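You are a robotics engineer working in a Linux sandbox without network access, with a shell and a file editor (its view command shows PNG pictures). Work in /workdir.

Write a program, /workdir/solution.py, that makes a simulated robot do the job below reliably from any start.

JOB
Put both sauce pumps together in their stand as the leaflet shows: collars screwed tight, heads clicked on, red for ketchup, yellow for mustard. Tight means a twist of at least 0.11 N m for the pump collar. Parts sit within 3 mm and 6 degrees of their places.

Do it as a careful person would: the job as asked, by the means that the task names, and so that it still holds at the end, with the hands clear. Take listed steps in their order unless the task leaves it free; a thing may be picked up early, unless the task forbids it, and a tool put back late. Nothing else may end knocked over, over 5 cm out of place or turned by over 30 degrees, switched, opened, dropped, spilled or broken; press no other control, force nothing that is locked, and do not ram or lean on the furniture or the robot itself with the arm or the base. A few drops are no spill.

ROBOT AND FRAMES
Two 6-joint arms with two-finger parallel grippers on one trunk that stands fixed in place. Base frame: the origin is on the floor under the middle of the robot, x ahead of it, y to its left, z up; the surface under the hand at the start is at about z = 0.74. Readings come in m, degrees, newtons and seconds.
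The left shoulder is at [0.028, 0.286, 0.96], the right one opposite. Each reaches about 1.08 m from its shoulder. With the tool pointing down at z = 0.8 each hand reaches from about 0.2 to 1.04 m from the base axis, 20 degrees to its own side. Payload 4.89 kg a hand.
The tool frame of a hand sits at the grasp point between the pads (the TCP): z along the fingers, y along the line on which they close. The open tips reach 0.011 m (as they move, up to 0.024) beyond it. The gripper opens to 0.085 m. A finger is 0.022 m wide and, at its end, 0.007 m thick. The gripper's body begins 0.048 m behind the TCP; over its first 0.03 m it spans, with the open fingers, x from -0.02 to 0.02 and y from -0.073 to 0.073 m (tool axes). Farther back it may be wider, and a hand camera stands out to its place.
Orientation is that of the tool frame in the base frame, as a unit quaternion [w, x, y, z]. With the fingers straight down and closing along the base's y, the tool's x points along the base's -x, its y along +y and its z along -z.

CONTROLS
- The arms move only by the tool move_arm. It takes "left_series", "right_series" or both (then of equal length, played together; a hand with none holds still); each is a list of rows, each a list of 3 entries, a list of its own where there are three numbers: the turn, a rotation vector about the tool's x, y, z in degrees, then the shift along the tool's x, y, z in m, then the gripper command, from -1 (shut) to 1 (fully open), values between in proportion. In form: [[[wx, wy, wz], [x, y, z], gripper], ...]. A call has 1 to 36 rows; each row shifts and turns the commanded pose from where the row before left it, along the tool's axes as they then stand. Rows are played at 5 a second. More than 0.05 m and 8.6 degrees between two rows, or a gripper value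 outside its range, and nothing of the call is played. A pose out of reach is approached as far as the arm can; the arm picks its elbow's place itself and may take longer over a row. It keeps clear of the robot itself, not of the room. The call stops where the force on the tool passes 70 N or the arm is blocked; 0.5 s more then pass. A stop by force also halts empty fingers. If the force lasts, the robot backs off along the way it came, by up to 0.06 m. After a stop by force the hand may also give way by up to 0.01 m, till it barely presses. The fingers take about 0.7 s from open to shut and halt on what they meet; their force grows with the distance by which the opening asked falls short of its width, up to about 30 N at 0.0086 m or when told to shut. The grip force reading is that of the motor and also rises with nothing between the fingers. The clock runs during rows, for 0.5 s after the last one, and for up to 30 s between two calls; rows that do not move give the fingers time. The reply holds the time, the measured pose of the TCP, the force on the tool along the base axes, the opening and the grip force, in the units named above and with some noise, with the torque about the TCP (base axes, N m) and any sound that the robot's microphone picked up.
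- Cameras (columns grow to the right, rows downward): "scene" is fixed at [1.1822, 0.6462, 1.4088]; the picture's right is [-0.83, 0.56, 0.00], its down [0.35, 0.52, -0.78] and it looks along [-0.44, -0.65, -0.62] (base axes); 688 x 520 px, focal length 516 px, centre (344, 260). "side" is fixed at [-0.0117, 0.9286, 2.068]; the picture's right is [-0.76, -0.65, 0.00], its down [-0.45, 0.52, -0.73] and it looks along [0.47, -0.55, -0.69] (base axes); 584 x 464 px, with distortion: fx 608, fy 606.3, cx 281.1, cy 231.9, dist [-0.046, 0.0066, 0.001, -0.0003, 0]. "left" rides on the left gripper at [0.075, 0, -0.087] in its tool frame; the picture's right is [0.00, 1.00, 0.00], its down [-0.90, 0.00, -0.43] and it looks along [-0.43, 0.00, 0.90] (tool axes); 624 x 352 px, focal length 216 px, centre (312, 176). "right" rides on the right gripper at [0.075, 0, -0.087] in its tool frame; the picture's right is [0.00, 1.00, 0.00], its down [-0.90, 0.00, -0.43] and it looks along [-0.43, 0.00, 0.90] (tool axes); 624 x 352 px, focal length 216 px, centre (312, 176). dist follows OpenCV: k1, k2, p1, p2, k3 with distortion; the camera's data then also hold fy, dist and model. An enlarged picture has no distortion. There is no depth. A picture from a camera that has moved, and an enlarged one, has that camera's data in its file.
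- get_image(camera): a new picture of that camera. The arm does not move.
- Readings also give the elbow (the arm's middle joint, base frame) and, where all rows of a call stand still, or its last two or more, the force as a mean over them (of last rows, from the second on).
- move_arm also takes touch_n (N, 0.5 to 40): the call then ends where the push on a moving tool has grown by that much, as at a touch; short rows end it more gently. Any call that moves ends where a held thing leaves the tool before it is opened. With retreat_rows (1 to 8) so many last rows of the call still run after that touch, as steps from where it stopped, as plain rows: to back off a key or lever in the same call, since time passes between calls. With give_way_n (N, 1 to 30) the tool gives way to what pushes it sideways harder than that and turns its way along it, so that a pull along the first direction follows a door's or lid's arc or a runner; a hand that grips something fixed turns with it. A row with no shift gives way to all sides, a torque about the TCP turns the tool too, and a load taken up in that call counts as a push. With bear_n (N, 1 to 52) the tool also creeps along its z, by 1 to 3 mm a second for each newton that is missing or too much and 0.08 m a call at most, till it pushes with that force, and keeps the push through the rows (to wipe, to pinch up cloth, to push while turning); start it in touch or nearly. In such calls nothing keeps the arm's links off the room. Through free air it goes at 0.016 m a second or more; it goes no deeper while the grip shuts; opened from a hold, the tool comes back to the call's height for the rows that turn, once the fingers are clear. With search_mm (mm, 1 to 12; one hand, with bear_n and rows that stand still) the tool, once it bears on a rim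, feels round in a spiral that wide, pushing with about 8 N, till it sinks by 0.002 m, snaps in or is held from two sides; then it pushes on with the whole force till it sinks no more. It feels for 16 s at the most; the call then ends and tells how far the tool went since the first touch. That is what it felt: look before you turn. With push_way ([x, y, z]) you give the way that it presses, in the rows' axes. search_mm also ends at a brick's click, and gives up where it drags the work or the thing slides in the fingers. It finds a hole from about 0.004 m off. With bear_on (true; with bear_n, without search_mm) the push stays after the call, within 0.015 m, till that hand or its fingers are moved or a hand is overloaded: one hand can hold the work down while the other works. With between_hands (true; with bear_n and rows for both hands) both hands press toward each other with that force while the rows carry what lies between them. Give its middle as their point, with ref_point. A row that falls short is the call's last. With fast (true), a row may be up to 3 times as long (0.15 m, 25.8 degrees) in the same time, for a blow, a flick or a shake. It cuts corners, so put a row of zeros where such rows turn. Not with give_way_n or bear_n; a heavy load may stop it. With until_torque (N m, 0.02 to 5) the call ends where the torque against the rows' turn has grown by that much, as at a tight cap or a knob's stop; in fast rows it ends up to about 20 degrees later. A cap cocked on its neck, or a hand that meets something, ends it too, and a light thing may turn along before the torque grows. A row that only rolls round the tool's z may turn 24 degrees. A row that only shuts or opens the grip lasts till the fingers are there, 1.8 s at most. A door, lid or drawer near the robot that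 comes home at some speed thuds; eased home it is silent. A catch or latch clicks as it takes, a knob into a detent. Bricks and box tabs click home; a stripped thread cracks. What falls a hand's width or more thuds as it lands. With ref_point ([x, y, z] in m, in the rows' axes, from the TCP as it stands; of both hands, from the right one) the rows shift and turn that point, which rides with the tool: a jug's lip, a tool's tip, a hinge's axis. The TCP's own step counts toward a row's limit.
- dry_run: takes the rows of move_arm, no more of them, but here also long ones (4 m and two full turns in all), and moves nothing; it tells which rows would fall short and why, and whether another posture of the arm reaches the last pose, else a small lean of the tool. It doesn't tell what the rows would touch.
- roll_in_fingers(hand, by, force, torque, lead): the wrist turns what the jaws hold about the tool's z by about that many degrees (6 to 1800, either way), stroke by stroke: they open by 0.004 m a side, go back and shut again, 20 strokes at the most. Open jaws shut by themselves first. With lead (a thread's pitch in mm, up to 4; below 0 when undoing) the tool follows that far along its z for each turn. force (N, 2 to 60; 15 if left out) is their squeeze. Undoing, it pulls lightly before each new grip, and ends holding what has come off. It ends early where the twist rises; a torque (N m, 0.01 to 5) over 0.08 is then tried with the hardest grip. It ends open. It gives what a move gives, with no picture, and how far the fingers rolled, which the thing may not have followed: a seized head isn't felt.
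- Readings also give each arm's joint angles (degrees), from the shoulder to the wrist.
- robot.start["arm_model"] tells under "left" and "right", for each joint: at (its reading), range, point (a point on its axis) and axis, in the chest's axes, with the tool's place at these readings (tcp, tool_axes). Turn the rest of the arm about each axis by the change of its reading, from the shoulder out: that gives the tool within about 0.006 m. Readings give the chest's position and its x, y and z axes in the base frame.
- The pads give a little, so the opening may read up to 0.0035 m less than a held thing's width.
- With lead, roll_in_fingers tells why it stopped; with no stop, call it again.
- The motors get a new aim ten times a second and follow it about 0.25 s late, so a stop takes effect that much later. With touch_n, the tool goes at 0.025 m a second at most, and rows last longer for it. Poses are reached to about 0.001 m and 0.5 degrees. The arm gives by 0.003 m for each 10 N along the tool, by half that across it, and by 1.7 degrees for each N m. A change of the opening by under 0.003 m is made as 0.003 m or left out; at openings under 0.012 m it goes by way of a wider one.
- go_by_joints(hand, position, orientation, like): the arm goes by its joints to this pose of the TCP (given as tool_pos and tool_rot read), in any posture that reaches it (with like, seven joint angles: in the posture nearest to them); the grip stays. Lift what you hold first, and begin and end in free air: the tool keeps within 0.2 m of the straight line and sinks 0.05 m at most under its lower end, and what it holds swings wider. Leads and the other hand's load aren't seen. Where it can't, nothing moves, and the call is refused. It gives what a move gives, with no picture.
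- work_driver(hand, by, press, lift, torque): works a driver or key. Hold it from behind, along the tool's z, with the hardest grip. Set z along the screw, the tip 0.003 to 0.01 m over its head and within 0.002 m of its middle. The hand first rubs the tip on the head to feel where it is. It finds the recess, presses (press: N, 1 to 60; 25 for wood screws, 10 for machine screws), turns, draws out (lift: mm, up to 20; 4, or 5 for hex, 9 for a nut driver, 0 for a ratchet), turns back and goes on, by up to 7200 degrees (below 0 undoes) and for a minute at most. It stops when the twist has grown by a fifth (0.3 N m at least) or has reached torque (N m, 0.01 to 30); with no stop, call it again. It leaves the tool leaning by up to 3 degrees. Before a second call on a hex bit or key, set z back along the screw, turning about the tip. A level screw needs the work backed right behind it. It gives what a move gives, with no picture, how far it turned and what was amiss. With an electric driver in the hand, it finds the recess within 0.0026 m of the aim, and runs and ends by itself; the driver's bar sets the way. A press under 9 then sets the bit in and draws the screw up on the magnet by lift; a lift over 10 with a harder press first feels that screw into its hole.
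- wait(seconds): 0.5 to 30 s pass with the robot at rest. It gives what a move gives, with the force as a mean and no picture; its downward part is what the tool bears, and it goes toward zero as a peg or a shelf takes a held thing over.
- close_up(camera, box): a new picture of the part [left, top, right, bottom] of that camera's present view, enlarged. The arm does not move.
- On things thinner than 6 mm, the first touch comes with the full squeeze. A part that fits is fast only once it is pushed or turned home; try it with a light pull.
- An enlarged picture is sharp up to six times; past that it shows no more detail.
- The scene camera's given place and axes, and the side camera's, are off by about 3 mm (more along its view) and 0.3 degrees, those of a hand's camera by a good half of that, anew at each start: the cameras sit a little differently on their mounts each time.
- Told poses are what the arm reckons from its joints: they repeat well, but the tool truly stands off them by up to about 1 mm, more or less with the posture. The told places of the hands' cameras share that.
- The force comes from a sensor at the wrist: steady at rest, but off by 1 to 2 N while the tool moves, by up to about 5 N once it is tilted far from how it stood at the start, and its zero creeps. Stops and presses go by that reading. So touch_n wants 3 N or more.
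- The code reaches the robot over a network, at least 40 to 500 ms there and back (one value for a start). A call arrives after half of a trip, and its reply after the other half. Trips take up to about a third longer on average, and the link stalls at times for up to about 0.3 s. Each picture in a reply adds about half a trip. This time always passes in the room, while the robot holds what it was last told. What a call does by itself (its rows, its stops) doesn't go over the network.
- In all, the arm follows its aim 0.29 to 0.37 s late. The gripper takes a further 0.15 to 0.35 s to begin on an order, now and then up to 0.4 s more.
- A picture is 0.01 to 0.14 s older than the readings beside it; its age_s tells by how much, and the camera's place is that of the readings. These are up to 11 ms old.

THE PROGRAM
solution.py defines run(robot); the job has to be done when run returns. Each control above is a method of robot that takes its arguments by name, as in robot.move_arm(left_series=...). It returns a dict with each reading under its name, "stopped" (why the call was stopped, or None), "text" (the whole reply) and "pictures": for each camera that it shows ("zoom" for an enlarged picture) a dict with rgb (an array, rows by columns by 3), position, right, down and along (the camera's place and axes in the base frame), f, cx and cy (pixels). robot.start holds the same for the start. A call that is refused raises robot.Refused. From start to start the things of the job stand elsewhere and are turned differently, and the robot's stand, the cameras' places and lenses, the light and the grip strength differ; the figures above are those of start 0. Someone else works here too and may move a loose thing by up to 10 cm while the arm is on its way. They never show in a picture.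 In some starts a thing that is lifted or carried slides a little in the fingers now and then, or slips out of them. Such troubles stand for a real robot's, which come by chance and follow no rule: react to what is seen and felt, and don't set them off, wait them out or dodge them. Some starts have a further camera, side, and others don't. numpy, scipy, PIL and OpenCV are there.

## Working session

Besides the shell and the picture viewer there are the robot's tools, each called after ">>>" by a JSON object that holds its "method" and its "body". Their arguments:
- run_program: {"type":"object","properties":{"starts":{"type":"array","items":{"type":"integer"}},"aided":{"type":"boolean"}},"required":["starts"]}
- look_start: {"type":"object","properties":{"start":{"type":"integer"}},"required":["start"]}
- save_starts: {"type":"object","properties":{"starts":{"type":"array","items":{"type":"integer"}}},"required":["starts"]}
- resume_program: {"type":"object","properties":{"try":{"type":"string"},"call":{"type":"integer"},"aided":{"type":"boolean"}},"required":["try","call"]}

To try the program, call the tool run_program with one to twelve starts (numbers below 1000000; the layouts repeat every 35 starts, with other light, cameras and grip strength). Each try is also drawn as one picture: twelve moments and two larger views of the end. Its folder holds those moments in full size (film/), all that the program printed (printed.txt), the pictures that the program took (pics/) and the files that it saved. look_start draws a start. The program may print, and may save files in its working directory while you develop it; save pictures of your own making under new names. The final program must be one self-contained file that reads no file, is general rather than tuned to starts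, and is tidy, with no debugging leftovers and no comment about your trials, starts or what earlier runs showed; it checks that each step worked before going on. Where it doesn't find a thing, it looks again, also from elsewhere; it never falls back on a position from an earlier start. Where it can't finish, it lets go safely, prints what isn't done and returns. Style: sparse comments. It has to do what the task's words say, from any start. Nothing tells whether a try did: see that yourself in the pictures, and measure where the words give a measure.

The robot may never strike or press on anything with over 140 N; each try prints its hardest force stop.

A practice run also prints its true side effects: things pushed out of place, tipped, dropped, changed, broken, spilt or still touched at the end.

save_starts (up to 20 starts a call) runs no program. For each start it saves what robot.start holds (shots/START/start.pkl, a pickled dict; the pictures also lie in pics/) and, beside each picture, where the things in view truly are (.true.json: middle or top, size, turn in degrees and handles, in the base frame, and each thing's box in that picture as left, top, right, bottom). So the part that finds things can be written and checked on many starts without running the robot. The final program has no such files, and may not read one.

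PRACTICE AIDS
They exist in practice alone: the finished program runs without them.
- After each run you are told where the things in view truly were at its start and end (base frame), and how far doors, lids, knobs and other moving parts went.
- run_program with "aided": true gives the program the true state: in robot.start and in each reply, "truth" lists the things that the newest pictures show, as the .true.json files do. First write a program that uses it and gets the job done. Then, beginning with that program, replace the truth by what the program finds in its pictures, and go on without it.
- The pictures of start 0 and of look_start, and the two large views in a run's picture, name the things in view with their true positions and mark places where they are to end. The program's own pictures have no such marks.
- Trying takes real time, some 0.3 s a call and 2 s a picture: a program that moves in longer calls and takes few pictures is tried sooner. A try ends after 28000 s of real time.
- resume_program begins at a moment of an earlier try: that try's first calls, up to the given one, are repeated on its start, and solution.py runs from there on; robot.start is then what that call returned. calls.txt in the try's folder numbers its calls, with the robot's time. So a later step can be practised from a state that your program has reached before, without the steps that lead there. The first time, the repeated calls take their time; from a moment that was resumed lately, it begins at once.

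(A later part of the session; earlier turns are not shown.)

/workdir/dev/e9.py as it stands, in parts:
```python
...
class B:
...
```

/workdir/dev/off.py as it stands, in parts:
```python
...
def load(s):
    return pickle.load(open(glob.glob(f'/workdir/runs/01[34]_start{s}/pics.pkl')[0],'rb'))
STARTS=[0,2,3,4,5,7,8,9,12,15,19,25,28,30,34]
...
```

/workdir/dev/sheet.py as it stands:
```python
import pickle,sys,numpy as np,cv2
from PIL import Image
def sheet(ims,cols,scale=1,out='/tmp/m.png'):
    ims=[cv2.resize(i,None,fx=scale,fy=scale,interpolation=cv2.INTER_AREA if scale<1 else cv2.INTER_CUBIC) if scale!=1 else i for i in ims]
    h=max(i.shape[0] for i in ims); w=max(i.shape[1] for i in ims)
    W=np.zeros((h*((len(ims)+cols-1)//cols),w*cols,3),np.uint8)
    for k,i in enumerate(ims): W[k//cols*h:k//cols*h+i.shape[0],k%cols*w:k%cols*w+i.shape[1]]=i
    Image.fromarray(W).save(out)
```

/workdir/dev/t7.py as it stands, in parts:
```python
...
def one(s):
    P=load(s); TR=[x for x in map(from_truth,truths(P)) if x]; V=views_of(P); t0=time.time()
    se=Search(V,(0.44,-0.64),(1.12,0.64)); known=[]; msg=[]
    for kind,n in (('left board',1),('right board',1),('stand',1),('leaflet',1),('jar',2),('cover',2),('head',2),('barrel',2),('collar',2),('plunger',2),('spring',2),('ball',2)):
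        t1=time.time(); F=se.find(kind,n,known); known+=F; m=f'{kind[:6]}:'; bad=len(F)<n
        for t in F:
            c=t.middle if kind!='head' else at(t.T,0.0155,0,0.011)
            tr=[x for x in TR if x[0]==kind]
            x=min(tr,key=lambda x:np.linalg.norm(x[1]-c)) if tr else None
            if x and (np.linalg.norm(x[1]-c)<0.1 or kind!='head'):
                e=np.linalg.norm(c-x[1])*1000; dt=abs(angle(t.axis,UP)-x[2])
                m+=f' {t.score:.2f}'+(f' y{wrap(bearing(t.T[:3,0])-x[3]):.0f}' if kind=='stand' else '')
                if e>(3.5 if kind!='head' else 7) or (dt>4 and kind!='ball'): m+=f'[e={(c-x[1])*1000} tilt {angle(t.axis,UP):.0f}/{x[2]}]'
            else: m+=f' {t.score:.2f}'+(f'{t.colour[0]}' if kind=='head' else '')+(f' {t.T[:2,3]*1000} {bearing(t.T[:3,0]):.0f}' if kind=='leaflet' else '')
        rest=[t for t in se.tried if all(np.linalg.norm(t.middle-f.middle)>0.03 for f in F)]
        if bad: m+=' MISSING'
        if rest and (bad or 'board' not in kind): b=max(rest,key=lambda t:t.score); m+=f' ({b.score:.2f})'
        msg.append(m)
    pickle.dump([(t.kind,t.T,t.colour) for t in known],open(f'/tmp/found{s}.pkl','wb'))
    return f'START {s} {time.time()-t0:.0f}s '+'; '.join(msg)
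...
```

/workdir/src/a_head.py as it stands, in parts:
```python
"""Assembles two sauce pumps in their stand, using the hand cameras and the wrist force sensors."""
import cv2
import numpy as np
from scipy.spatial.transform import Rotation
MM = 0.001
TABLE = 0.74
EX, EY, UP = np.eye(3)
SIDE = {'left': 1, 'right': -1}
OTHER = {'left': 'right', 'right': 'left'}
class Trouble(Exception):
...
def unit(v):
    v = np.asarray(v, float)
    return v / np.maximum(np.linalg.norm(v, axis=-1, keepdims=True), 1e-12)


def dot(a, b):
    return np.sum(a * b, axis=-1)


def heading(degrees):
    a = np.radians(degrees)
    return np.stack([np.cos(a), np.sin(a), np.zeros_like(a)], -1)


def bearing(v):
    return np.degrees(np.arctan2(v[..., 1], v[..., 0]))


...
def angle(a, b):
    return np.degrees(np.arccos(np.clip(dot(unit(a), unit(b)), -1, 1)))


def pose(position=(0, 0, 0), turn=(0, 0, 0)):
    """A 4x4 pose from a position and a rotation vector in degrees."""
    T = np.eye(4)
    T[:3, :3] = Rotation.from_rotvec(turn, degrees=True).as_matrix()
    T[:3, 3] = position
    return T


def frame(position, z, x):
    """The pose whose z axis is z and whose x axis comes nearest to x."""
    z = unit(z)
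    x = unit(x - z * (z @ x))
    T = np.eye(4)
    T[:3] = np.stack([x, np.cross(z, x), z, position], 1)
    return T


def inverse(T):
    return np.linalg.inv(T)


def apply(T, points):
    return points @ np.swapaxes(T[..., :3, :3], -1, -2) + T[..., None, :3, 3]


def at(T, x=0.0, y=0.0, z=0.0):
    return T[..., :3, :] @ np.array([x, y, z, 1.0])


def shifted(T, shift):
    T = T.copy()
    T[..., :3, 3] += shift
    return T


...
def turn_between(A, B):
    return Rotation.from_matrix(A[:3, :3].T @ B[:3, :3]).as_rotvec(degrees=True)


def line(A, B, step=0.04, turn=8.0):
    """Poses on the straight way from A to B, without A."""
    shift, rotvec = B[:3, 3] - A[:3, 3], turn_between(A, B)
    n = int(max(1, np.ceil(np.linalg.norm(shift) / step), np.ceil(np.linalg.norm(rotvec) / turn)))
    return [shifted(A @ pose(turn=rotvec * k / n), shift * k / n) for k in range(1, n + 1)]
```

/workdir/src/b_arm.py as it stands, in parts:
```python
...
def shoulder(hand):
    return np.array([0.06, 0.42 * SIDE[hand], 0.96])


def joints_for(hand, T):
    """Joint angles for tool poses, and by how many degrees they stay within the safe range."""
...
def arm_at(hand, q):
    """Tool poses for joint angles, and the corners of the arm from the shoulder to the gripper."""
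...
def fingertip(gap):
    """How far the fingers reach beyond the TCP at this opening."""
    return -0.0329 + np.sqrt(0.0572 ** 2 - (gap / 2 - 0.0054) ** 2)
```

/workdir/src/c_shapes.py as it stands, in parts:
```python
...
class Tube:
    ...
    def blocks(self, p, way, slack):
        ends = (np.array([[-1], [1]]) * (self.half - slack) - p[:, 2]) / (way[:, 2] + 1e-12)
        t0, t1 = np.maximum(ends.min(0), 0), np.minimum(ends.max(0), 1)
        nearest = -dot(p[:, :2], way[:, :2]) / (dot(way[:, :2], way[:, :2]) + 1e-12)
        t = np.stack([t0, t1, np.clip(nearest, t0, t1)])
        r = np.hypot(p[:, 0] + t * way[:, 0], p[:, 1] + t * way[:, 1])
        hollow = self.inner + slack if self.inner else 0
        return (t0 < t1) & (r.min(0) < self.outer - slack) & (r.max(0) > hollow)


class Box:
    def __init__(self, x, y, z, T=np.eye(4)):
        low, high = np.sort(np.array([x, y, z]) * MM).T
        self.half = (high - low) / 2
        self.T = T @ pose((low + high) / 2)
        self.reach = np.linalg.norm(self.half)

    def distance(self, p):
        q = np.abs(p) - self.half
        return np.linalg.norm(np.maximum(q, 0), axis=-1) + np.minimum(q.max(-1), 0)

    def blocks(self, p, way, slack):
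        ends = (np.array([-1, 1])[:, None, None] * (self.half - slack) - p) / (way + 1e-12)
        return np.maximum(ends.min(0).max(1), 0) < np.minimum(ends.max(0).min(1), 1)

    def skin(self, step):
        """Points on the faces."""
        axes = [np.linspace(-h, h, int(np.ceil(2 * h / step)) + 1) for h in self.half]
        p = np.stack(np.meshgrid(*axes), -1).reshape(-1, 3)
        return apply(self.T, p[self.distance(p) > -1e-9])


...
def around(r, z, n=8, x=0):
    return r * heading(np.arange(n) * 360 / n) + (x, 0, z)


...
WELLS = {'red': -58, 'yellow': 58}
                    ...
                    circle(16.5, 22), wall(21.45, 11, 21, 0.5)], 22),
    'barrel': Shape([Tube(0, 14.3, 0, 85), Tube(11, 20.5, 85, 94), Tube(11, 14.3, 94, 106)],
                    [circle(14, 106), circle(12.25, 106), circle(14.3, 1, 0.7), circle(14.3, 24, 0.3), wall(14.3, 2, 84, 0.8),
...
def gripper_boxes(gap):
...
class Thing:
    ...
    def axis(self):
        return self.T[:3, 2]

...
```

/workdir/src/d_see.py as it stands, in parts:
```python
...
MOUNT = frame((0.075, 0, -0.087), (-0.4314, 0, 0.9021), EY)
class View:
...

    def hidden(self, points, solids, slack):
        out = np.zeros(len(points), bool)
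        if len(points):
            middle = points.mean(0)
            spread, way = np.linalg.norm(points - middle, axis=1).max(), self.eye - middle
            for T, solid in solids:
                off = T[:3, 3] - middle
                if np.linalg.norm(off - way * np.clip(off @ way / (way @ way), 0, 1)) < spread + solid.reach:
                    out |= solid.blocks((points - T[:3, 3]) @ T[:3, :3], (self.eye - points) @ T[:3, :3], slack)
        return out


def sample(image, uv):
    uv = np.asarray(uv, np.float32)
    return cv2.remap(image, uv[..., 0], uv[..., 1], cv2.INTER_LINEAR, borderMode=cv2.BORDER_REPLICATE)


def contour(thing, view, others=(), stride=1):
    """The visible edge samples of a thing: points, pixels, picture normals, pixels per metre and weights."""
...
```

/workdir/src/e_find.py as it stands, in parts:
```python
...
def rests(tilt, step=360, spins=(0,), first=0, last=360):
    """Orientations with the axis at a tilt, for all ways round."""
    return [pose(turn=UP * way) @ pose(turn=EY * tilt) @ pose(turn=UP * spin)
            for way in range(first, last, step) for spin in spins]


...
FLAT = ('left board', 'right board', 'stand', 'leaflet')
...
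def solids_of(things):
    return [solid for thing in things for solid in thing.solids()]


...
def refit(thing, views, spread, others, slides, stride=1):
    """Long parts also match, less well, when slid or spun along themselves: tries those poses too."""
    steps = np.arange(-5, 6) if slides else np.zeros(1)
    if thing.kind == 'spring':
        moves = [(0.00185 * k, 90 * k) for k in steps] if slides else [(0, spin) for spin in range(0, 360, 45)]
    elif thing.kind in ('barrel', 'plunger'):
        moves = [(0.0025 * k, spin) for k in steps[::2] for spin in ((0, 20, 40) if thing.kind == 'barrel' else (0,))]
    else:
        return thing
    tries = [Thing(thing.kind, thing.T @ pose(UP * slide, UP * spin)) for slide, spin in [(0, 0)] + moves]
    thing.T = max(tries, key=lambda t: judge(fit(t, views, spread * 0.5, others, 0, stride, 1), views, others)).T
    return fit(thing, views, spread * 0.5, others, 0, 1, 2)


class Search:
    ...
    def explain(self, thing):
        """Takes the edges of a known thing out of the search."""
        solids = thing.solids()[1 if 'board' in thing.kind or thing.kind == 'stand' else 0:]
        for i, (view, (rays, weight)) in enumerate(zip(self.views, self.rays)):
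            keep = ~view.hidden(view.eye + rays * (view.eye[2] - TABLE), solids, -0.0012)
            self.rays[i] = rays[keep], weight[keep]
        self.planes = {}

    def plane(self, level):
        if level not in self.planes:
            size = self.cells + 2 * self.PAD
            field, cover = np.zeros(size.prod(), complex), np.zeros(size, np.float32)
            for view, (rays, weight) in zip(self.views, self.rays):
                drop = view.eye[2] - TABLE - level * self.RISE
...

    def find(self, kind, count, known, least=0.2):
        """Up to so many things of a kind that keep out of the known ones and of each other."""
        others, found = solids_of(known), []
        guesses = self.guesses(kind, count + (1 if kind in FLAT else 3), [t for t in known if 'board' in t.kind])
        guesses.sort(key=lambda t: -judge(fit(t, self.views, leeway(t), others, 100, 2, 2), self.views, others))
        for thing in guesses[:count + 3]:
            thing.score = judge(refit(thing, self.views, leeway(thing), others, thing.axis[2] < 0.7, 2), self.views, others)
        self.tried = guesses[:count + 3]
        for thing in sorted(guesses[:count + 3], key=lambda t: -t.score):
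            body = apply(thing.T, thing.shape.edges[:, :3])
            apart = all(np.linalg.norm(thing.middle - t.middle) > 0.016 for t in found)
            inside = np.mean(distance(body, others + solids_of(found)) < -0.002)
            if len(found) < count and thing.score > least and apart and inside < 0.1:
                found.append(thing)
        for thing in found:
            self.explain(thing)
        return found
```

```bash
cd /workdir && python3 - <<'E'
p='/workdir/src/e_find.py'; s=open(p).read()
s=s.replace("""            self.rays[i] = rays[keep], weight[keep]
        self.planes = {}
""","""            self.rays[i] = rays[keep], weight[keep]
            if thing.kind in FLAT:
                _, uv, normal, gain, _ = contour(thing, view)
                for spot, (nx, ny), scale in zip(uv, normal, np.linalg.norm(gain, axis=1)):
                    ends = np.int32(np.rint(spot + np.outer((-0.004, 0.004), (-ny, nx)) * scale))
                    cv2.line(view.tensor, *ends.tolist(), 0, int(2 + 0.003 * scale))
        self.planes = {}
""")
s=s.replace("    return fit(thing, views, spread * 0.5, others, 0, 1, 2)","    return fit(thing, views, spread, others, 600)")
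open(p,'w').write(s)
E
export OMP_NUM_THREADS=1 OPENBLAS_NUM_THREADS=1; python3 dev/t7.py | sed 's/left b.*head/head/; s/leafle[^;]*;//'
```

```text
START 0 15s head: 0.66y 0.46 (0.04); barrel: 0.37 0.33 (0.25); collar: 0.48 0.39 (0.04); plunge: 0.53 0.42 (0.16); spring: 0.38 MISSING (0.19); ball: 0.53 0.48 (0.06)
START 2 16s head: 0.59y 0.41 (0.07); barrel: 0.42 0.35 (0.11); collar: 0.46 0.41 (0.12); plunge: 0.42 0.33 (0.14); spring: 0.26 0.22 (0.09); ball: 0.45 0.37 (0.04)
START 3 16s head: 0.55y 0.41 (0.06); barrel: 0.49 0.28 (0.20); collar: 0.56 0.50 (0.13); plunge: 0.50 0.46; spring: 0.42[e=[ 1.16 -4.63 -0.12] tilt 90/90] 0.25 (0.10); ball: 0.62 0.55 (0.02)
START 4 15s head: 0.71y 0.53 (0.05); barrel: 0.37 0.33 (0.17); collar: 0.48 0.41 (0.14); plunge: 0.48 0.43; spring: 0.33 0.33 (0.03); ball: 0.53 0.47 (0.01)
START 5 16s head: 0.45 0.34y (0.04); barrel: 0.37 0.35 (0.14); collar: 0.46 0.45 (0.12); plunge: 0.41 0.40; spring: 0.32 0.31 (0.08); ball: 0.67 0.39 (0.04)
START 7 17s head: 0.65y 0.37[e=[ 1.57  0.83 -0.36] tilt 23/29] (0.04); barrel: 0.53 0.40 (0.21); collar: 0.43 0.41 (0.05); plunge: 0.48 0.34 (0.21); spring: 0.33 0.32 (0.06); ball: 0.59 0.53 (0.02)
START 8 17s head: 0.56y 0.54; barrel: 0.45 0.39 (0.10); collar: 0.43 0.43 (0.10); plunge: 0.41 0.35 (0.16); spring: 0.41 0.32 (0.06); ball: 0.47 MISSING (0.12)
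START 9 18s head: 0.50y 0.45 (0.04); barrel: 0.41 0.36 (0.18); collar: 0.50 0.46 (0.10); plunge: 0.51 0.39 (0.23); spring: 0.29 0.23 (0.09); ball: 0.53 0.48 (0.04)
START 12 21s head: 0.49y 0.48 (0.04); barrel: 0.42 0.39 (0.13); collar: 0.47 0.43 (0.06); plunge: 0.41 0.38 (0.17); spring: 0.45 0.22 (0.10); ball: 0.70 0.48 (0.02)
START 15 19s head: 0.59y 0.49 (0.05); barrel: 0.52 0.37 (0.20); collar: 0.41 0.35 (0.09); plunge: 0.49 0.45; spring: 0.37 0.25 (0.09); ball: 0.53 MISSING (0.11)
START 19 16s head: 0.57y 0.55 (0.05); barrel: 0.53 0.45[e=[ 3.28 -0.07 -2.7 ] tilt 86/87]; collar: 0.53 0.46 (0.13); plunge: 0.43 0.42 (0.21); spring: 0.36 0.26 (0.07); ball: 0.52 0.43 (0.05)
START 25 16s head: 0.61y 0.37[e=[-0.28 -0.23 -0.53] tilt 19/13] (0.08); barrel: 0.37 0.29; collar: 0.49 0.45 (0.12); plunge: 0.42 0.40; spring: 0.52 0.29 (0.03); ball: 0.38 MISSING (0.18)
START 28 15s head: 0.68y 0.36 (0.03); barrel: 0.43 0.36; collar: 0.50 0.40 (0.16); plunge: 0.50 0.39 (0.17); spring: 0.34 0.30 (0.08); ball: 0.64 0.40 (0.01)
START 30 15s head: 0.55y 0.42 (0.05); barrel: 0.37 0.33 (0.26); collar: 0.47 0.45 (0.12); plunge: 0.56 0.34; spring: 0.35 MISSING (0.20); ball: 0.53 0.31 (0.05)
START 34 17s head: 0.67y 0.30 (0.06); barrel: 0.40 0.28 (0.17); collar: 0.50 0.47 (0.07); plunge: 0.36 0.34 (0.19); spring: 0.36 0.28 (0.07); ball: 0.47 0.37 (0.04)
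```

```bash
cd /workdir && python3 - <<'E'
p='/workdir/src/e_find.py'; s=open(p).read()
a=s.index("            if thing.kind in FLAT:\n                _, uv, normal"); b=s.index("        self.planes = {}\n\n    def plane")
s=s[:a]+s[b:]
s=s.replace('''    def find(self, kind, count, known, least=0.2):
        """Up to so many things of a kind that keep out of the known ones and of each other."""''','''    def find(self, kind, count, known, confirm):
        """Up to so many things of a kind that keep out of the known ones and of each other."""''')
s=s.replace("""            if len(found) < count and thing.score > least and apart and inside < 0.1:
                found.append(thing)
""","""            if len(found) < count and thing.score > 0.15 and apart and inside < 0.1 and confirm(thing):
                found.append(thing)
""")
open(p,'w').write(s)
p='/workdir/dev/t7.py'; s=open(p).read()
s=s.replace("se.find(kind,n,known)","se.find(kind,n,known,lambda t:t.score>0.2)")
open(p,'w').write(s)
E
export OMP_NUM_THREADS=1 OPENBLAS_NUM_THREADS=1; python3 dev/t7.py | sed 's/left b.*barrel/barrel/; s/leafle[^;]*;//'
```

```text
START 0 18s barrel: 0.40 0.39 (0.25); collar: 0.51 0.41 (0.09); plunge: 0.53 0.42 (0.23); spring: 0.38 0.28 (0.13); ball: 0.60 0.48 (0.06)
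START 2 20s barrel: 0.47 0.38 (0.23); collar: 0.46 0.43 (0.15); plunge: 0.42 0.34 (0.26); spring: 0.30 0.26 (0.09); ball: 0.45 0.38 (0.04)
START 3 18s barrel: 0.49 0.41 (0.24); collar: 0.56 0.50 (0.15); plunge: 0.50 0.46 (0.33); spring: 0.49 0.34 (0.10); ball: 0.71 0.55 (0.04)
START 4 19s barrel: 0.42 0.34 (0.27); collar: 0.48 0.44 (0.18); plunge: 0.48 0.43 (0.22); spring: 0.37 0.33 (0.05); ball: 0.53 0.47 (0.04)
START 5 18s barrel: 0.42 0.36 (0.23); collar: 0.52 0.50 (0.15); plunge: 0.44 0.41; spring: 0.32 0.31 (0.11); ball: 0.73 0.39 (0.04)
START 7 20s barrel: 0.54 0.43 (0.24); collar: 0.48 0.45 (0.10); plunge: 0.48 0.37 (0.26); spring: 0.35 0.33 (0.11); ball: 0.65 0.53 (0.04)
START 8 17s barrel: 0.45 0.40 (0.21); collar: 0.45 0.43 (0.12); plunge: 0.44 0.40 (0.24); spring: 0.42 0.34 (0.09); ball: 0.51 0.47 (0.04)
START 9 14s barrel: 0.44 0.40 (0.22); collar: 0.54 0.46 (0.14); plunge: 0.52 0.40 (0.27); spring: 0.34 0.31 (0.09); ball: 0.53 0.48 (0.04)
START 12 15s barrel: 0.42 0.42 (0.21); collar: 0.50 0.47 (0.13); plunge: 0.42 0.41 (0.28); spring: 0.45 0.29 (0.13); ball: 0.69 0.48 (0.04)
START 15 15s barrel: 0.52 0.37 (0.22); collar: 0.47 0.40 (0.14); plunge: 0.49 0.48; spring: 0.38 0.30 (0.10); ball: 0.52 0.48 (0.04)
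START 19 16s barrel: 0.53 0.45[e=[ 3.28 -0.08 -2.69] tilt 86/87] (0.16); collar: 0.53 0.50 (0.18); plunge: 0.45 0.44 (0.21); spring: 0.36 0.29 (0.07); ball: 0.52 0.43 (0.05)
START 25 18s barrel: 0.39 0.37 (0.26); collar: 0.50 0.48 (0.15); plunge: 0.46 0.42; spring: 0.54 0.29 (0.08); ball: 0.47 0.39 (0.04)
START 28 16s barrel: 0.43 0.38 (0.23); collar: 0.50 0.43 (0.15); plunge: 0.50 0.42 (0.20); spring: 0.35 0.34 (0.10); ball: 0.72 0.40 (0.04)
START 30 16s barrel: 0.46 0.40 (0.26); collar: 0.51 0.49 (0.12); plunge: 0.56 0.34; spring: 0.35 0.22 (0.07); ball: 0.53 0.31 (0.05)
START 34 17s barrel: 0.42 0.29[e=[-144.15 -366.44   -0.07] tilt 87/87] (0.28); collar: 0.55 0.47 (0.09); plunge: 0.39 0.39 (0.20); spring: 0.36 0.31 (0.12); ball: 0.51 0.50 (0.04)
```

```bash
cd /workdir && python3 - <<'E'
p='src/a_head.py'; s=open(p).read()
s=s.replace("import cv2\n","from functools import lru_cache\n\nimport cv2\n",1)
s=s.replace('''def frame(position, z, x):
    """The pose whose z axis is z and whose x axis comes nearest to x."""
    z = unit(z)
    x = unit(x - z * (z @ x))
    T = np.eye(4)
    T[:3] = np.stack([x, np.cross(z, x), z, position], 1)
    return T
''','''def frame(position, z, x):
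    """The pose whose z axis is z and whose x axis comes nearest to x."""
    position, z, x = np.broadcast_arrays(position, unit(z), x)
    x = unit(x - z * dot(z, x)[..., None])
    T = np.zeros(z.shape[:-1] + (4, 4))
    T[..., :3, :], T[..., 3, 3] = np.stack([x, np.cross(z, x), z, position], -1), 1
    return T


def spin(degrees):
    return frame(np.zeros(3), UP, heading(np.asarray(degrees, float)))
''')
s=s.replace('''def line(A, B''','''def close(A, B, shift, turn):
    return np.linalg.norm(A[:3, 3] - B[:3, 3]) < shift and np.linalg.norm(turn_between(A, B)) < turn


def line(A, B''')
open(p,'w').write(s)
p='src/c_shapes.py'; s=open(p).read()
s=s.replace('''        return (t0 < t1) & (r.min(0) < self.outer - slack) & (r.max(0) > hollow)
''','''        return (t0 < t1) & (r.min(0) < self.outer - slack) & (r.max(0) > hollow)

    def skin(self, step):
        heights = np.linspace(-self.half, self.half, int(np.ceil(2 * self.half / step)) + 1)
        return apply(self.T, np.vstack([around(self.outer, z, int(6 * self.outer / step) + 6) for z in heights]))


class Ball:
    def __init__(self, radius):
        self.reach = radius

    def distance(self, p):
        return np.linalg.norm(p, axis=-1) - self.reach
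''')
s=s.replace('''        """Points on the faces."""
''','')
s=s.replace("[Tube(0, 14.3, 0, 85), Tube(11, 20.5, 85, 94), Tube(11, 14.3, 94, 106)],","[Tube(0, 14.3, 0, 85), Tube(11, 14.3, 94, 106),\n                     *(Box((-19.5, 19.5), (-11.25, 11.25), (85, 94), spin(way)) for way in (0, 60, 120))],")
open(p,'w').write(s)
p='src/e_find.py'; s=open(p).read()
s=s.replace("""    return [pose(turn=UP * way) @ pose(turn=EY * tilt) @ pose(turn=UP * spin)
            for way in range(first, last, step) for spin in spins]""","""    return [spin(way) @ pose(turn=EY * tilt) @ spin(own) for way in range(first, last, step) for own in spins]""")
s=s.replace("[(0, spin) for spin in range(0, 360, 45)]","[(0, turn) for turn in range(0, 360, 45)]").replace("[(0.0025 * k, spin) for k in steps[::2] for spin in","[(0.0025 * k, turn) for k in steps[::2] for turn in").replace("pose(UP * slide, UP * spin)) for slide, spin in","pose(UP * slide, UP * turn)) for slide, turn in")
open(p,'w').write(s)
E
cat > src/f_plan.py <<'E'
# ---------------------------------------------------------------- keeping clear

ROOM_SIDE = 0.8
FLOOR_CREDIT = 0.005    # the fingers may come this much nearer to a floor than to other things
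BALL_AT = np.r_[0.3:1:5j, 2:3:10j, 3.33:5:6j, 5.33:6:3j]
BALL_RADII = np.interp(BALL_AT, (0, 2, 2.3, 2.9, 3, 5, 5.5), (0.065, 0.068, 0.05, 0.048, 0.056, 0.058, 0.045))
BALL_WEIGHTS = np.maximum(1 - np.abs(BALL_AT[:, None] - np.arange(7)), 0)


def arm_balls(hand, T):
    """The middles of balls that cover the arm at these tool poses."""
    corners = arm_at(hand, joints_for(hand, T)[0])[1]
    upper = corners[..., :2, :] + corners[..., 3:4, :] - corners[..., 2:3, :]
    return BALL_WEIGHTS @ np.concatenate([upper, corners[..., 1:, :]], -2)


def hand_solids(T, gap):
    return [(T @ solid.T, solid) for solid in gripper_boxes(gap) + [Tube(0, 42, -290, -145)]]


def arm_solids(hand, T, gap):
    return hand_solids(T, gap) + [(pose(p), Ball(r)) for p, r in zip(arm_balls(hand, T), BALL_RADII)]


@lru_cache(None)
def hand_skin(gap_mm, step):
    return np.vstack([box.skin(step if k < 8 else 1.7 * step) for k, box in enumerate(gripper_boxes(gap_mm * MM))])


def skin(gap, step=0.006):
    return hand_skin(round(gap / MM), step)


def clearance(hand, poses, points, solids):
    """For each tool pose, how near the arm and some points that ride with the tool come to anything."""
    out = []
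    for p, radii, limit in ((apply(poses, points), 0, 0.03), (arm_balls(hand, poses), BALL_RADII, 0.1)):
        room = np.minimum(p[..., 2] - TABLE + FLOOR_CREDIT, ROOM_SIDE - np.abs(p[..., 1]))
        out.append((np.minimum(distance(p, solids, limit), room) - radii).min(-1))
    return np.minimum(*out)


def sweep(T, way, steps):
    return np.array([shifted(T, way * s) for s in steps])


def joint_line(hand, A, B, step=0.045, turn=8.0):
    """Tool poses on the way from A to B that is straight in the joints, without A."""
    first, last = joints_for(hand, A)[0], joints_for(hand, B)[0]
    share = np.linspace(0, 1, 61)
    fine = arm_at(hand, first + np.outer(share, last - first))[0]
    turns = np.degrees(Rotation.from_matrix(np.swapaxes(fine[:-1, :3, :3], 1, 2) @ fine[1:, :3, :3]).magnitude())
    effort = np.r_[0, np.cumsum(np.maximum(np.linalg.norm(np.diff(fine[:, :3, 3], axis=0), axis=1) / step, turns / turn) + 1e-9)]
    share = np.interp(np.linspace(0, effort[-1], int(effort[-1]) + 2)[1:], effort, share)
    return arm_at(hand, first + np.outer(share, last - first))[0]


def raised(hand, T, rise):
    """A pose higher by so much, drawn in toward the shoulder where it would be out of reach."""
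    inward = unit((shoulder(hand) - T[:3, 3]) * (1, 1, 0))
    poses = sweep(shifted(T, UP * rise), inward, np.arange(0, 0.3, 0.01))
    within = np.flatnonzero(joints_for(hand, poses)[1] > 0)
    return poses[within[0]] if len(within) else None


def strain(hand, *poses):
    """A cost for poses near the ends of the joints' ranges; infinite beyond them."""
    margin = np.min([joints_for(hand, T)[1] for T in poses], 0)
    return np.where(margin > 0, np.maximum(1 - margin / 15, 0) ** 2 * 1.5, np.inf)


def travel(hand, A, B):
    return np.abs(joints_for(hand, A)[0] - joints_for(hand, B)[0]).max(-1) / 360


def cheapest(costs, extra, patience=60):
    """The best of some options, where each has a known cost and a further one that is slow to work out."""
    best, which, misses = np.inf, None, 0
    for k in np.argsort(costs):
        if not costs[k] < best - 0.05 or misses > patience:
            break
        total = costs[k] + extra(k)
        misses += best < np.inf
        if total < best:
            best, which = total, k
    return best, which


# ---------------------------------------------------------------- grasps and seats

# Width, the stretch of the axis that may be held, the lowest that a finger may reach, the distance from the axis,
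# the leans of the tool, and the step round the axis.
GRIPS = {
    'jar': [(4.6, 50, 85, 60, r, (0, 10, 20), 15) for r in (42.25, -42.25)],
    'cover': [(43, 10.5, 22, 11.5, 0, (0, 10, 20, 30), 15)],
    'barrel': [(39, 85, 94, 80, 0, (0, 15, 30, 45), 60), (28.6, 25, 84, 38, 0, (45, 55, 65, 75, 87), 15)],
    'ball': [(16, 4, 12, -3, 0, (0, 10, 20, 30), 15)],
    'spring': [(20, 20, 50, 21, 0, (0, 15, 30, 45, 55, 65, 75, 90), 15)],
    'plunger': [(10, 25, 78, 28, 0, (0, 15, 30, 45, 55, 65, 75, 85, 95), 15)],
    'collar': [(39, 1, 17, 1.5, 0, (0, 10, 20, 30, 45), 15)],
    'head': [(33.6, 12, 22, 1.5, 0, (0, 10, 20, 30, 45, 60, 75), 15)],
}
# In the leaflet's order: what a part goes onto, its height there, the height of the mouth that it enters,
# and the height that the fingers must stay above.
SEATS = {
    'jar': ('stand', 8, 50, 50), 'cover': ('jar', 79, 85, 85), 'barrel': ('cover', -63, 22, 22),
    'ball': ('barrel', 5, 106, 106), 'spring': ('barrel', 23, 106, 106), 'plunger': ('barrel', 73, 106, 106),
    'collar': ('barrel', 100.5, 151, 94), 'head': ('plunger', 67, 78, 40),
}
HOVER, ABOVE_MOUTH, BACK_OFF = 0.07, 0.014, 0.06


def finger_low(G, width):
    """The height on a part that the fingers reach down to, for a tool pose in the part's frame."""
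    return apply(G, np.array([(x, 0, fingertip(width)) for x in (-0.011, 0.011)]))[..., 2].min(-1)


def drop_for(kind, G, width):
    _, seat, _, ledge = SEATS[kind]
    return np.maximum((ledge + 1.5 - seat) * MM - finger_low(G, width), 0)


@lru_cache(None)
def grips_for(kind):
    """Ways to hold a part, but for the turn about its axis: the tool's pose, the width, a cost and the step."""
    out = {}
    for width, z0, z1, lowest_finger, radius, leans, step in GRIPS[kind]:
        zone = np.arange(z0 + 0.25, z1, 0.5)
        for lean in {sign * lean for lean in leans for sign in (1, -1)}:
            c, s = np.cos(np.radians(lean)), np.sin(np.radians(lean))
            for reach in (0, 2, 4, 6, 9) if lean else (6,):
                for low in np.arange(lowest_finger, z1 - 4, 1.5 if z1 - z0 < 20 else 5):
                    height = low + reach * c + 11 * abs(s)
                    across, depth = (zone - height) * s, reach + (zone - height) * c
                    contact = 0.5 * np.sum((np.abs(across) < 9.5) & (depth > 1) & (depth < 30)) / min(z1 - z0, 18)
                    G = frame(np.array([radius, 0, height]) * MM, (0, s, -c), np.array([0, c, s]))
                    G = G @ pose(UP * (reach * MM - fingertip(width * MM)))
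                    cost = 3 * (1 - min(contact, 1)) ** 2 + abs(lean) / 40 + drop_for(kind, G, width * MM) / 0.04
                    if contact > 0.35:
                        out[width, radius, lean, reach, low] = G, width * MM, cost - 0.01 * reach, step
    return list(out.values())


class Pump:
    def __init__(self, colour):
        self.colour, self.parts = colour, {}

    def seat(self, kind, height=None):
        """The upright pose at a height on the thing that this kind of part goes onto, turned as the spout should be."""
        base, seat = self.parts[SEATS[kind][0]], SEATS[kind][1] if height is None else height
        point = at(base.T, WELLS[self.colour] * MM if kind == 'jar' else 0, 0, SEATS[kind][2] * MM)
        if kind == 'collar':
            point = at(base.T, z=0.106)
        level = base.T[2, 3] + seat * MM
        return frame((*point[:2], level), UP, -self.parts['stand'].T[:3, 1])

    def mouth(self, kind):
        if kind == 'collar':
            return shifted(self.seat(kind), at(self.parts['plunger'].T, z=0.078) - self.seat(kind)[:3, 3])
        return self.seat(kind, SEATS[kind][2])


class Hand:
    def __init__(self, name, T):
        self.name, self.aim, self.gap, self.grip = name, T, 0.085, 1.0
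        self.held = self.hold = self.width = None
        self.bias, self.mount_error = np.zeros(3), np.zeros(3)

    def skin(self, step):
        points = [skin(self.gap, step)]
        if self.held:
            points += [apply(inverse(self.hold), solid.skin(step)) for solid in self.held.shape.solids]
        return np.vstack(points)


class Placing:
    """The tool's poses for putting a held part on a pump, with the part turned by so much from its seat."""

    def __init__(self, pump, kind, G, width, turn):
        self.drop = drop_for(kind, G, width)
        self.final = shifted(pump.seat(kind), UP * self.drop) @ spin(turn) @ G
        self.entry = pump.mouth(kind) @ spin(turn) @ G
        self.hover = shifted(self.entry, UP * ABOVE_MOUTH)
        self.away = self.final @ pose(-UP * BACK_OFF)
        self.opening = 0.056 if kind == 'barrel' else width + 0.012


class Grasp:
    def __init__(self, hand, T, width, opening, lift):
        self.hand, self.T, self.width, self.opening = hand, T, width, opening
        self.hover, self.lifted = T @ pose(-UP * HOVER), shifted(T, UP * lift)


class Scene:
    """What is known to stand where, and plans for the arms among it."""

    def __init__(self, hands):
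        self.hands, self.things = hands, []

    def obstacles(self, *without):
        out = []
        for thing in self.things:
            if thing not in without and all(thing is not hand.held for hand in self.hands.values()):
                solids = thing.solids()
                if thing.kind in FLAT[:3]:
                    solids[0] = shifted(solids[0][0], -UP * FLOOR_CREDIT), solids[0][1]
                out += solids
        return out

    def other(self, hand):
        return self.hands[OTHER[hand.name]]

    def other_arm(self, hand):
        other = self.other(hand)
        return arm_solids(other.name, other.aim, other.gap) + (other.held.solids() if other.held else [])

    def route(self, hand, goal):
        """Tool poses on a free way to the goal, over the tops of the loose parts."""
        solids, points, name = self.obstacles() + self.other_arm(hand), hand.skin(0.012), hand.name
        ends = np.array([hand.aim, goal])
        slack = clearance(name, ends, points, solids)

        @lru_cache(None)
        def free(i, j):
            poses = joint_line(name, stops[i], stops[j], 0.025, 6)
            off = np.linalg.norm(apply(poses, points[::40])[:, None] - apply(ends, points[::40]), axis=-1).max(-1)
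            return np.all(clearance(name, poses, points, solids) > np.minimum((slack + 0.1 * off).min(1) - 0.004, 0.015))

        stops = list(ends)
        if close(*ends, 0.04, 25) and free(0, 1):
            return list(joint_line(name, *ends))
        lows = apply(ends, points)[..., 2].min(1)
        for extra in (0, 0.05, 0.11, 0.2):
            stops += [raised(name, T, max(TABLE + 0.135 - low, 0) + extra) for T, low in zip(ends, lows)]
        rng = np.random.default_rng(1)
        middles = rng.uniform((-35, -15, 50, 80, 60, -90), (35, 25, 115, 150, 120, 90), (40, 6))
        stops += list(arm_at(name, middles)[0])
        ways = [(0, i, *via, j, 1) for i in range(2, 10, 2) for j in range(3, 10, 2) for via in [(), *zip(range(10, 50))]
                if stops[i] is not None and stops[j] is not None]
        joints = [None if T is None else joints_for(name, T)[0] for T in stops]
        ways.sort(key=lambda way: 60 * len(way) + sum(np.linalg.norm(joints[i] - joints[j]) for i, j in zip(way, way[1:])))
        for way in ways:
            legs = list(zip(way, way[1:]))
            if all(free(*leg) for leg in legs[::-1]):
                return [T for i, j in legs if not close(stops[i], stops[j], 1e-4, 0.01) for T in joint_line(name, stops[i], stops[j])]
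        raise Trouble(f'the {name} arm has no free way')

    def placing(self, hand, part, G, width, pump):
        """The best way to put a part, held like this, on a pump, and its cost."""
        name, kind, solids = hand.name, part.kind, self.obstacles(part)
        turns = np.r_[0, np.arange(0, 360, 15) - bearing(pump.seat(kind)[:3, :3] @ G[:3, 1])]
        every = Placing(pump, kind, G, width, turns)
        costs = strain(name, every.final, every.hover, every.away) + np.abs(joints_for(name, every.final)[0][:, 5]) / 300
        costs += np.r_[0, np.full(24, 3)] if kind == 'head' else np.r_[np.inf, np.zeros(24)]
        if hand.held:
            costs += 8 * travel(name, hand.aim, every.hover) * close(hand.aim, every.hover[np.argmin(travel(name, hand.aim, every.hover))], 0.04, 25)

        def crowding(k):
            way = Placing(pump, kind, G, width, turns[k])
            own = [pump.parts[SEATS[kind][0]]]
            wide = clearance(name, sweep(way.final, UP, (0, 0.02)), skin(way.opening)[-1200:], self.obstacles(part, *own)).min()
            tight = min(clearance(name, np.array([way.final, way.entry, way.hover]), skin(width), solids).min(),
                        clearance(name, sweep(way.final, -way.final[:3, 2], (0, 0.02, BACK_OFF)), skin(way.opening), solids).min())
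            return np.inf if tight < 0.0003 or wide < 0.003 else max(1 - wide / 0.02, 0)

        cost, k = cheapest(costs, crowding, 6)
        return cost, None if k is None else Placing(pump, kind, G, width, turns[k])

    def grasp(self, part, hands, onward, lift=0.05, refused=()):
        """The best grasp of a part and its cost, given what it costs to go on from a way of holding it."""
        grips, solids = grips_for(part.kind), self.obstacles(part)
        upright = part.axis[2] > 0.998
        first = bearing(part.T[:3, :3].T @ (EX if upright else UP))
        options = [(i, turn + (first if step < 60 else 0)) for i, (*_, step) in enumerate(grips) for turn in range(0, 360, step)]
        index, turns = (np.array(column) for column in zip(*options))
        poses = part.T @ spin(turns) @ np.array([grip[0] for grip in grips])[index]
        widths, costs = (np.array([grip[k] for grip in grips])[index] for k in (1, 2))
        costs = costs + angle(poses[:, :3, 2], -UP) / 60 + 10 * np.maximum(angle(poses[:, :3, 2], -UP) / 50 - 1, 0)
        floors = [thing.solids()[0] for thing in self.things if thing.kind in FLAT[:3]]
        for width in set(widths):
            some = np.flatnonzero((widths == width) & (costs < 12))
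            corners = apply(poses[some], np.vstack([skin(width, 1), skin(width + 0.01, 1)[:48]]))
            ok = corners[..., 2].min(1) > TABLE + 0.0013
            if ok.any():
                ok[ok] = distance(corners[ok], floors, 0.002).min(1) > 0.0013
            if ok.any():
                ok[ok] = distance(corners[ok], solids, 0.002).min(1) > 0
            costs[some[~ok]] = np.inf
        keep = np.flatnonzero(costs < 12)
        options = [(hand, k) for hand in hands for k in keep]
        totals = [costs[keep] + strain(hand.name, poses[keep], poses[keep] @ pose(-UP * HOVER), shifted(poses[keep], UP * lift))
                  + 0.8 * np.clip(0.5 - 4 * SIDE[hand.name] * part.T[1, 3], 0, 3)
                  + travel(hand.name, hand.aim, poses[keep] @ pose(-UP * HOVER)) * (1 if len(hands) > 1 else 6) for hand in hands]
        further, found = {}, {}

        def crowding(n):
            hand, k = options[n]
            T, width, key = poses[k], widths[k], (hand.name, index[k], turns[k] if part.kind == 'head' else 0)
            if further.get(key) == np.inf or any(close(T, R, 0.01, 12) for R in refused):
                return np.inf
            if distance(apply(T, skin(width + 0.002)), part.solids()).min() < -0.0005:
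                return np.inf
            way_in, best = sweep(T, -T[:3, 2], (0, 0.01, 0.022, 0.035, 0.05, HOVER)), np.inf
            for spare in (0.016, 0.008):
                if distance(apply(way_in, skin(width + spare)), part.solids()).min() > 0.002:
                    room = clearance(hand.name, way_in, skin(width + spare), solids).min()
                    cost = 2.5 * max(1 - room / 0.006, 0) + (0.5 if spare < 0.01 else 0)
                    if room > 0 and cost < best:
                        best, found[n] = cost, Grasp(hand, T, width, width + spare, lift)
                    if best < 0.5:
                        break
            if best == np.inf or clearance(hand.name, sweep(T, UP, np.linspace(0, lift, 5)), skin(width), solids).min() < 0:
                return np.inf
            if key not in further:
                further[key] = onward(hand, inverse(part.T) @ T, width)
            return best + further[key] - min(further.values())

        cost, n = cheapest(np.concatenate(totals), crowding)
        return cost, found.get(n)

    def viewpoint(self, hand, points, reach, heights, wish, avoid=(), screens=()):
        """A free pose from which the hand's camera sees the points, from about that far and at one of these elevations."""
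        target, solids, name = points.mean(0), self.obstacles(), hand.name
        way, height, side, roll = (g.ravel() for g in np.meshgrid(np.arange(0, 360, 20), heights, (-0.6, 0, 0.6), np.arange(0, 360, 30)))
        back = heading(way) * np.cos(np.radians(height))[:, None] + np.outer(np.sin(np.radians(height)), UP)
        in_camera = frame(np.zeros(3), np.c_[side, np.full(len(side), -0.3), np.ones(len(side))], EX)
        poses = frame(target + reach * back, -back, heading(way + 90)) @ spin(roll) @ inverse(MOUNT @ in_camera)
        costs = strain(name, poses) + 2 * travel(name, hand.aim, poses) + angle(poses[:, :3, 2], -UP) / 90 + wish(back)
        shade = solids_of([t for t in self.things if t.kind in ('leaflet', 'jar', 'barrel', 'cover')]) + list(screens)
        around_it = solids + self.other_arm(hand)

        @lru_cache(None)
        def unseen(*eye):
            return np.mean(blocked(points, np.array(eye), shade, 0.001))

        def trouble(k):
            hidden = unseen(*at(poses[k] @ MOUNT).round(4))
            if hidden > 0.7 or clearance(name, poses[k], hand.skin(0.012), around_it) < 0.025:
                return np.inf
            return 4 * hidden if clearance(name, poses[k], hand.skin(0.02), avoid) > 0.029 else np.inf

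        _, k = cheapest(costs, trouble, 150)
        if k is None:
            raise Trouble(f'the {name} camera has no view')
        return poses[k]


E
python3 - <<'E'
p='/workdir/src/d_see.py'; s=open(p).read()
a=s.index("    def hidden("); b=s.index("def sample(")
s=s[:a]+'''    def hidden(self, points, solids, slack):
        return blocked(points, self.eye, solids, slack)


def blocked(points, eye, solids, slack):
    out = np.zeros(len(points), bool)
    if len(points):
        middle = points.mean(0)
        spread, way = np.linalg.norm(points - middle, axis=1).max(), eye - middle
        for T, solid in solids:
            off = T[:3, 3] - middle
            if np.linalg.norm(off - way * np.clip(off @ way / (way @ way), 0, 1)) < spread + solid.reach:
                out |= solid.blocks((points - T[:3, 3]) @ T[:3, :3], (eye - points) @ T[:3, :3], slack)
    return out


'''+s[b:]
open(p,'w').write(s)
E
cat > dev/tplan.py <<'E'
exec(open('/workdir/dev/off.py').read())
from multiprocessing import Pool
def one(s):
    F=[Thing(k,T,c) for k,T,c in pickle.load(open(f'/tmp/found{s}.pkl','rb'))]
    hands={h:Hand(h,frame((0.6,0.35*SIDE[h],1.05),-UP,-EX)) for h in SIDE}
    sc=Scene(hands); sc.things=F; stand=[t for t in F if t.kind=='stand'][0]
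    pumps=[Pump(c) for c in WELLS]; out=[]
    for p in pumps: p.parts['stand']=stand
    for kind in SEATS:
        for p in pumps:
            loose=[t for t in F if t.kind==kind and all(t is not q.parts.get(kind) for q in pumps)]
            board=[t for t in F if t.kind==('left board' if p.colour=='red' else 'right board')][0]
            part=min(loose,key=lambda t:np.linalg.norm(t.middle-board.middle))
            t0=time.time()
            cost,g=sc.grasp(part,list(hands.values()),lambda h,G,w:sc.placing(h,part,G,w,p)[0])
            m=f'{kind[:4]}'
            if g is None: out.append(m+f' NONE tilt {angle(part.axis,UP):.0f} at {part.middle*1000}'); part.T=p.seat(kind); p.parts[kind]=part; continue
            h=g.hand; G=inverse(part.T)@g.T; pc,pl=sc.placing(h,part,G,g.width,p); t1=time.time()
            m+=f' {h.name[0]} c{cost:.1f}+{pc:.1f} t{angle(part.axis,UP):.0f} l{angle(g.T[:3,2],-UP):.0f}/{angle(G[:3,2],-UP):.0f} d{pl.drop*1000:.0f} {t1-t0:.1f}s'
            try:
                o=sc.other(h); mouth=p.mouth(kind)[:3,3]
                pts=mouth+np.vstack([around(0.012,z) for z in (0.002,0.02)])
                own=unit(at(pl.hover@MOUNT)-mouth)
                av=[x for T in (g.T,g.hover,pl.hover,pl.final,pl.away) for x in arm_solids(h.name,T,0.085)]
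                W=sc.viewpoint(o,pts,0.27,(25,38),lambda b:3*(b@own)**2,av,hand_solids(pl.hover,g.width)); t2=time.time()
                n=len(sc.route(o,W)); o.aim=W
                h.gap=g.opening; n2=len(sc.route(h,g.hover)); h.aim=g.lifted; h.gap=g.width; h.held=part; h.hold=G
                n3=len(sc.route(h,pl.hover))
                m+=f' w{angle(at(W@MOUNT)-mouth,own):.0f} {t2-t1:.1f}s r{n},{n2},{n3} {time.time()-t2:.1f}s'
            except Trouble as e: m+=' TROUBLE '+str(e)
            h.aim=pl.away; h.held=None; h.gap=pl.opening
            part.T=p.seat(kind); p.parts[kind]=part; out.append(m)
    return f'START {s}\n  '+'\n  '.join(' | '.join(out[i:i+2]) for i in range(0,16,2))
if __name__=='__main__':
    S=[int(a) for a in sys.argv[1:]] or STARTS
    with Pool(2) as p:
        for m in p.imap(one,S): print(m)
E
export OMP_NUM_THREADS=1 OPENBLAS_NUM_THREADS=1; time python3 dev/tplan.py 0 8
```

```text
START 0
  jar l c0.1+0.0 t0 l0/0 d0 0.3s w84 0.0s r10,9,14 0.1s | jar r c0.0+0.0 t0 l0/0 d0 0.2s w79 0.0s r21,8,15 0.1s
  cove l c0.7+0.1 t1 l10/10 d0 0.2s w75 0.1s r11,10,17 0.1s | cove r c0.2+0.0 t0 l0/0 d0 0.2s w90 0.0s r17,8,15 0.1s
  barr l c0.1+0.0 t0 l0/0 d2 0.9s w73 0.0s r6,9,17 0.1s | barr r c0.1+0.0 t0 l0/0 d2 0.7s w73 0.0s r6,7,12 0.1s
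  ball l c2.6+0.0 t0 l0/0 d99 0.4s w69 0.5s r5,11,12 0.1s | ball r c5.8+0.0 t0 l20/20 d100 1.0s w65 0.5s r6,18,17 0.1s
  spri l c1.4+0.0 t0 l0/0 d54 0.4s w76 0.0s r5,8,10 0.1s | spri r c3.7+0.1 t90 l15/75 d54 0.0s w77 0.0s r3,11,18 0.1s
  plun l c0.0+0.0 t1 l1/0 d0 1.1s w74 0.0s r12,7,9 0.1s | plun r c4.1+1.9 t95 l15/95 d7 1.4s w112 0.1s r6,10,45 0.1s
  coll l c0.4+0.6 t19 l19/0 d0 0.4s w86 0.0s r18,12,10 0.1s | coll r c0.1+0.6 t0 l0/0 d0 0.4s w79 0.0s r16,9,21 0.1s
  head l c0.1+0.5 t0 l0/0 d0 0.6s w86 0.4s r14,9,11 0.1s | head r c0.1+0.4 t0 l0/0 d0 0.7s w90 0.1s r13,14,41 0.1s
START 8
  jar l c0.1+0.0 t1 l1/0 d0 0.3s w83 0.0s r10,8,12 0.1s | jar r c0.2+0.0 t9 l9/0 d0 0.1s w77 0.0s r9,8,14 0.1s
  cove l c0.1+0.0 t1 l1/0 d0 0.2s w85 0.1s r7,8,11 0.1s | cove r c0.1+0.0 t1 l1/0 d0 0.1s w90 0.1s r17,7,9 0.1s
  barr l c2.9+0.0 t84 l9/75 d28 0.2s w82 0.0s r3,14,25 0.1s | barr r c0.1+0.0 t0 l0/0 d2 0.4s w73 0.0s r10,8,12 0.1s
  ball l c2.6+0.0 t0 l0/0 d100 0.4s w69 0.5s r5,13,8 0.1s | ball r c2.5+0.0 t0 l0/0 d99 0.3s w69 0.5s r5,8,7 0.1s
  spri l c3.9+0.0 t90 l35/55 d64 0.2s w81 0.0s r3,15,21 0.1s | spri r c1.3+0.0 t0 l0/0 d54 0.6s w76 0.0s r7,6,7 0.1s
  plun l c0.1+0.0 t0 l0/0 d0 1.3s w75 0.0s r6,9,9 0.1s | plun r c0.0+0.0 t0 l0/0 d0 1.0s w79 0.0s r7,7,10 0.1s
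  coll l c0.1+0.6 t0 l0/0 d0 0.4s w79 0.1s r16,9,14 0.1s | coll r c0.1+0.6 t0 l0/0 d0 0.4s w79 0.1s r16,8,23 0.1s
  head l c1.9+3.0 t81 l39/45 d0 0.2s TROUBLE the left arm has no free way | head r c0.1+0.1 t0 l0/0 d0 0.7s w88 0.1s r23,8,9 0.1s
real	0m12.648s
user	0m20.127s
sys	0m1.530s
```

```bash
cd /workdir && python3 - <<'E'
p='src/f_plan.py'; s=open(p).read()
a=s.index("        if hand.held:\n            costs += 8"); b=s.index("        cost, k = cheapest(costs, crowding, 6)")
s=s[:a]+'''        if hand.held:
            costs += travel(name, hand.aim, every.hover) * (8 if close(hand.aim, every.hover[0], 0.12, 360) else 0.5)
        neighbours = self.obstacles(part, *pump.parts.values())

        def crowding(k):
            way = Placing(pump, kind, G, width, turns[k])
            wide = clearance(name, np.array([way.final, way.hover, way.away]), skin(way.opening, 0.012), neighbours).min()
            tight = min(clearance(name, np.array([way.final, way.entry, way.hover]), skin(width), solids).min(),
                        clearance(name, sweep(way.final, -way.final[:3, 2], (0, 0.02, BACK_OFF)), skin(way.opening), solids).min())
            return np.inf if tight < 0.0003 or wide < 0.005 else max(1 - wide / 0.02, 0)

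'''+s[b:]
s=s.replace("skin(width + 0.01, 1)[:48]","skin(width + 0.008, 1)[:64]")
open(p,'w').write(s)
E
export OMP_NUM_THREADS=1 OPENBLAS_NUM_THREADS=1; time python3 dev/tplan.py > /tmp/plan.txt; python3 - <<'E'
import re
st=None
for l in open('/tmp/plan.txt'):
    if l.startswith('START'): st=l.split()[1]; continue
    for m in l.split('|'):
        m=m.strip(); c=re.search(r'c([\d.]+)\+([\d.]+)',m)
        if 'NONE' in m or 'TROUBLE' in m or float(c[1])+float(c[2])-(2.5 if 'ball' in m else 1.3 if 'spri' in m else 0)>2.5: print(st,m)
E
```

```text
0 ball r c5.8+0.0 t0 l20/20 d100 0.9s w65 0.4s r6,18,17 0.1s
0 plun r c4.1+2.4 t95 l15/95 d7 0.7s w112 0.1s r6,10,45 0.1s
3 barr r c3.1+0.2 t87 l26/65 d33 0.3s w81 0.0s r5,11,21 0.1s
3 spri l c3.9+0.0 t90 l45/45 d64 0.3s w76 0.0s r6,18,22 0.1s
4 barr l c2.8+0.0 t88 l13/75 d28 0.2s w82 0.0s r3,13,21 0.1s
5 ball r c5.2+0.0 t0 l10/10 d97 1.0s w79 0.2s r7,8,7 0.1s
7 barr r c4.5+0.0 t88 l47/45 d7 0.2s TROUBLE the right arm has no free way
8 barr l c2.9+0.0 t84 l9/75 d28 0.1s w82 0.0s r3,14,25 0.1s
8 spri l c3.9+0.0 t90 l35/55 d64 0.1s w81 0.0s r3,15,21 0.1s
8 head l c1.9+3.0 t81 l39/45 d0 0.1s TROUBLE the left arm has no free way
12 head r c0.6+3.0 t0 l10/10 d0 2.4s w80 0.1s r8,6,9 0.1s
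15 barr r c2.9+0.0 t86 l31/55 d34 0.1s w84 0.0s r3,15,19 0.1s
15 spri l c3.8+0.1 t89 l14/75 d53 0.0s w78 0.0s r4,19,19 0.1s
15 plun NONE tilt 94 at [700.59 203.74 747.3 ]
15 head l c0.2+3.0 t0 l0/0 d0 0.6s w78 0.1s r5,12,13 0.1s
19 barr l c2.9+0.0 t86 l11/75 d28 0.1s w82 0.0s r3,13,18 0.1s
19 barr r c2.9+0.4 t87 l12/75 d28 0.2s w82 0.0s r10,11,17 0.1s
25 plun l c2.7+0.3 t85 l15/85 d7 1.8s w90 0.0s r4,10,19 0.1s
28 barr l c2.9+0.1 t84 l9/75 d28 0.1s w72 0.0s r4,14,26 0.1s/workdir/src/f_plan.py:316: RuntimeWarning: invalid value encountered in scalar subtract
  return best + further[key] - min(further.values())
/workdir/src/f_plan.py:316: RuntimeWarning: invalid value encountered in scalar subtract
  return best + further[key] - min(further.values())

real	1m29.830s
user	2m37.222s
sys	0m13.476s
Traceback (most recent call last):
  File "<stdin>", line 7, in <module>
TypeError: 'NoneType' object is not subscriptable
```

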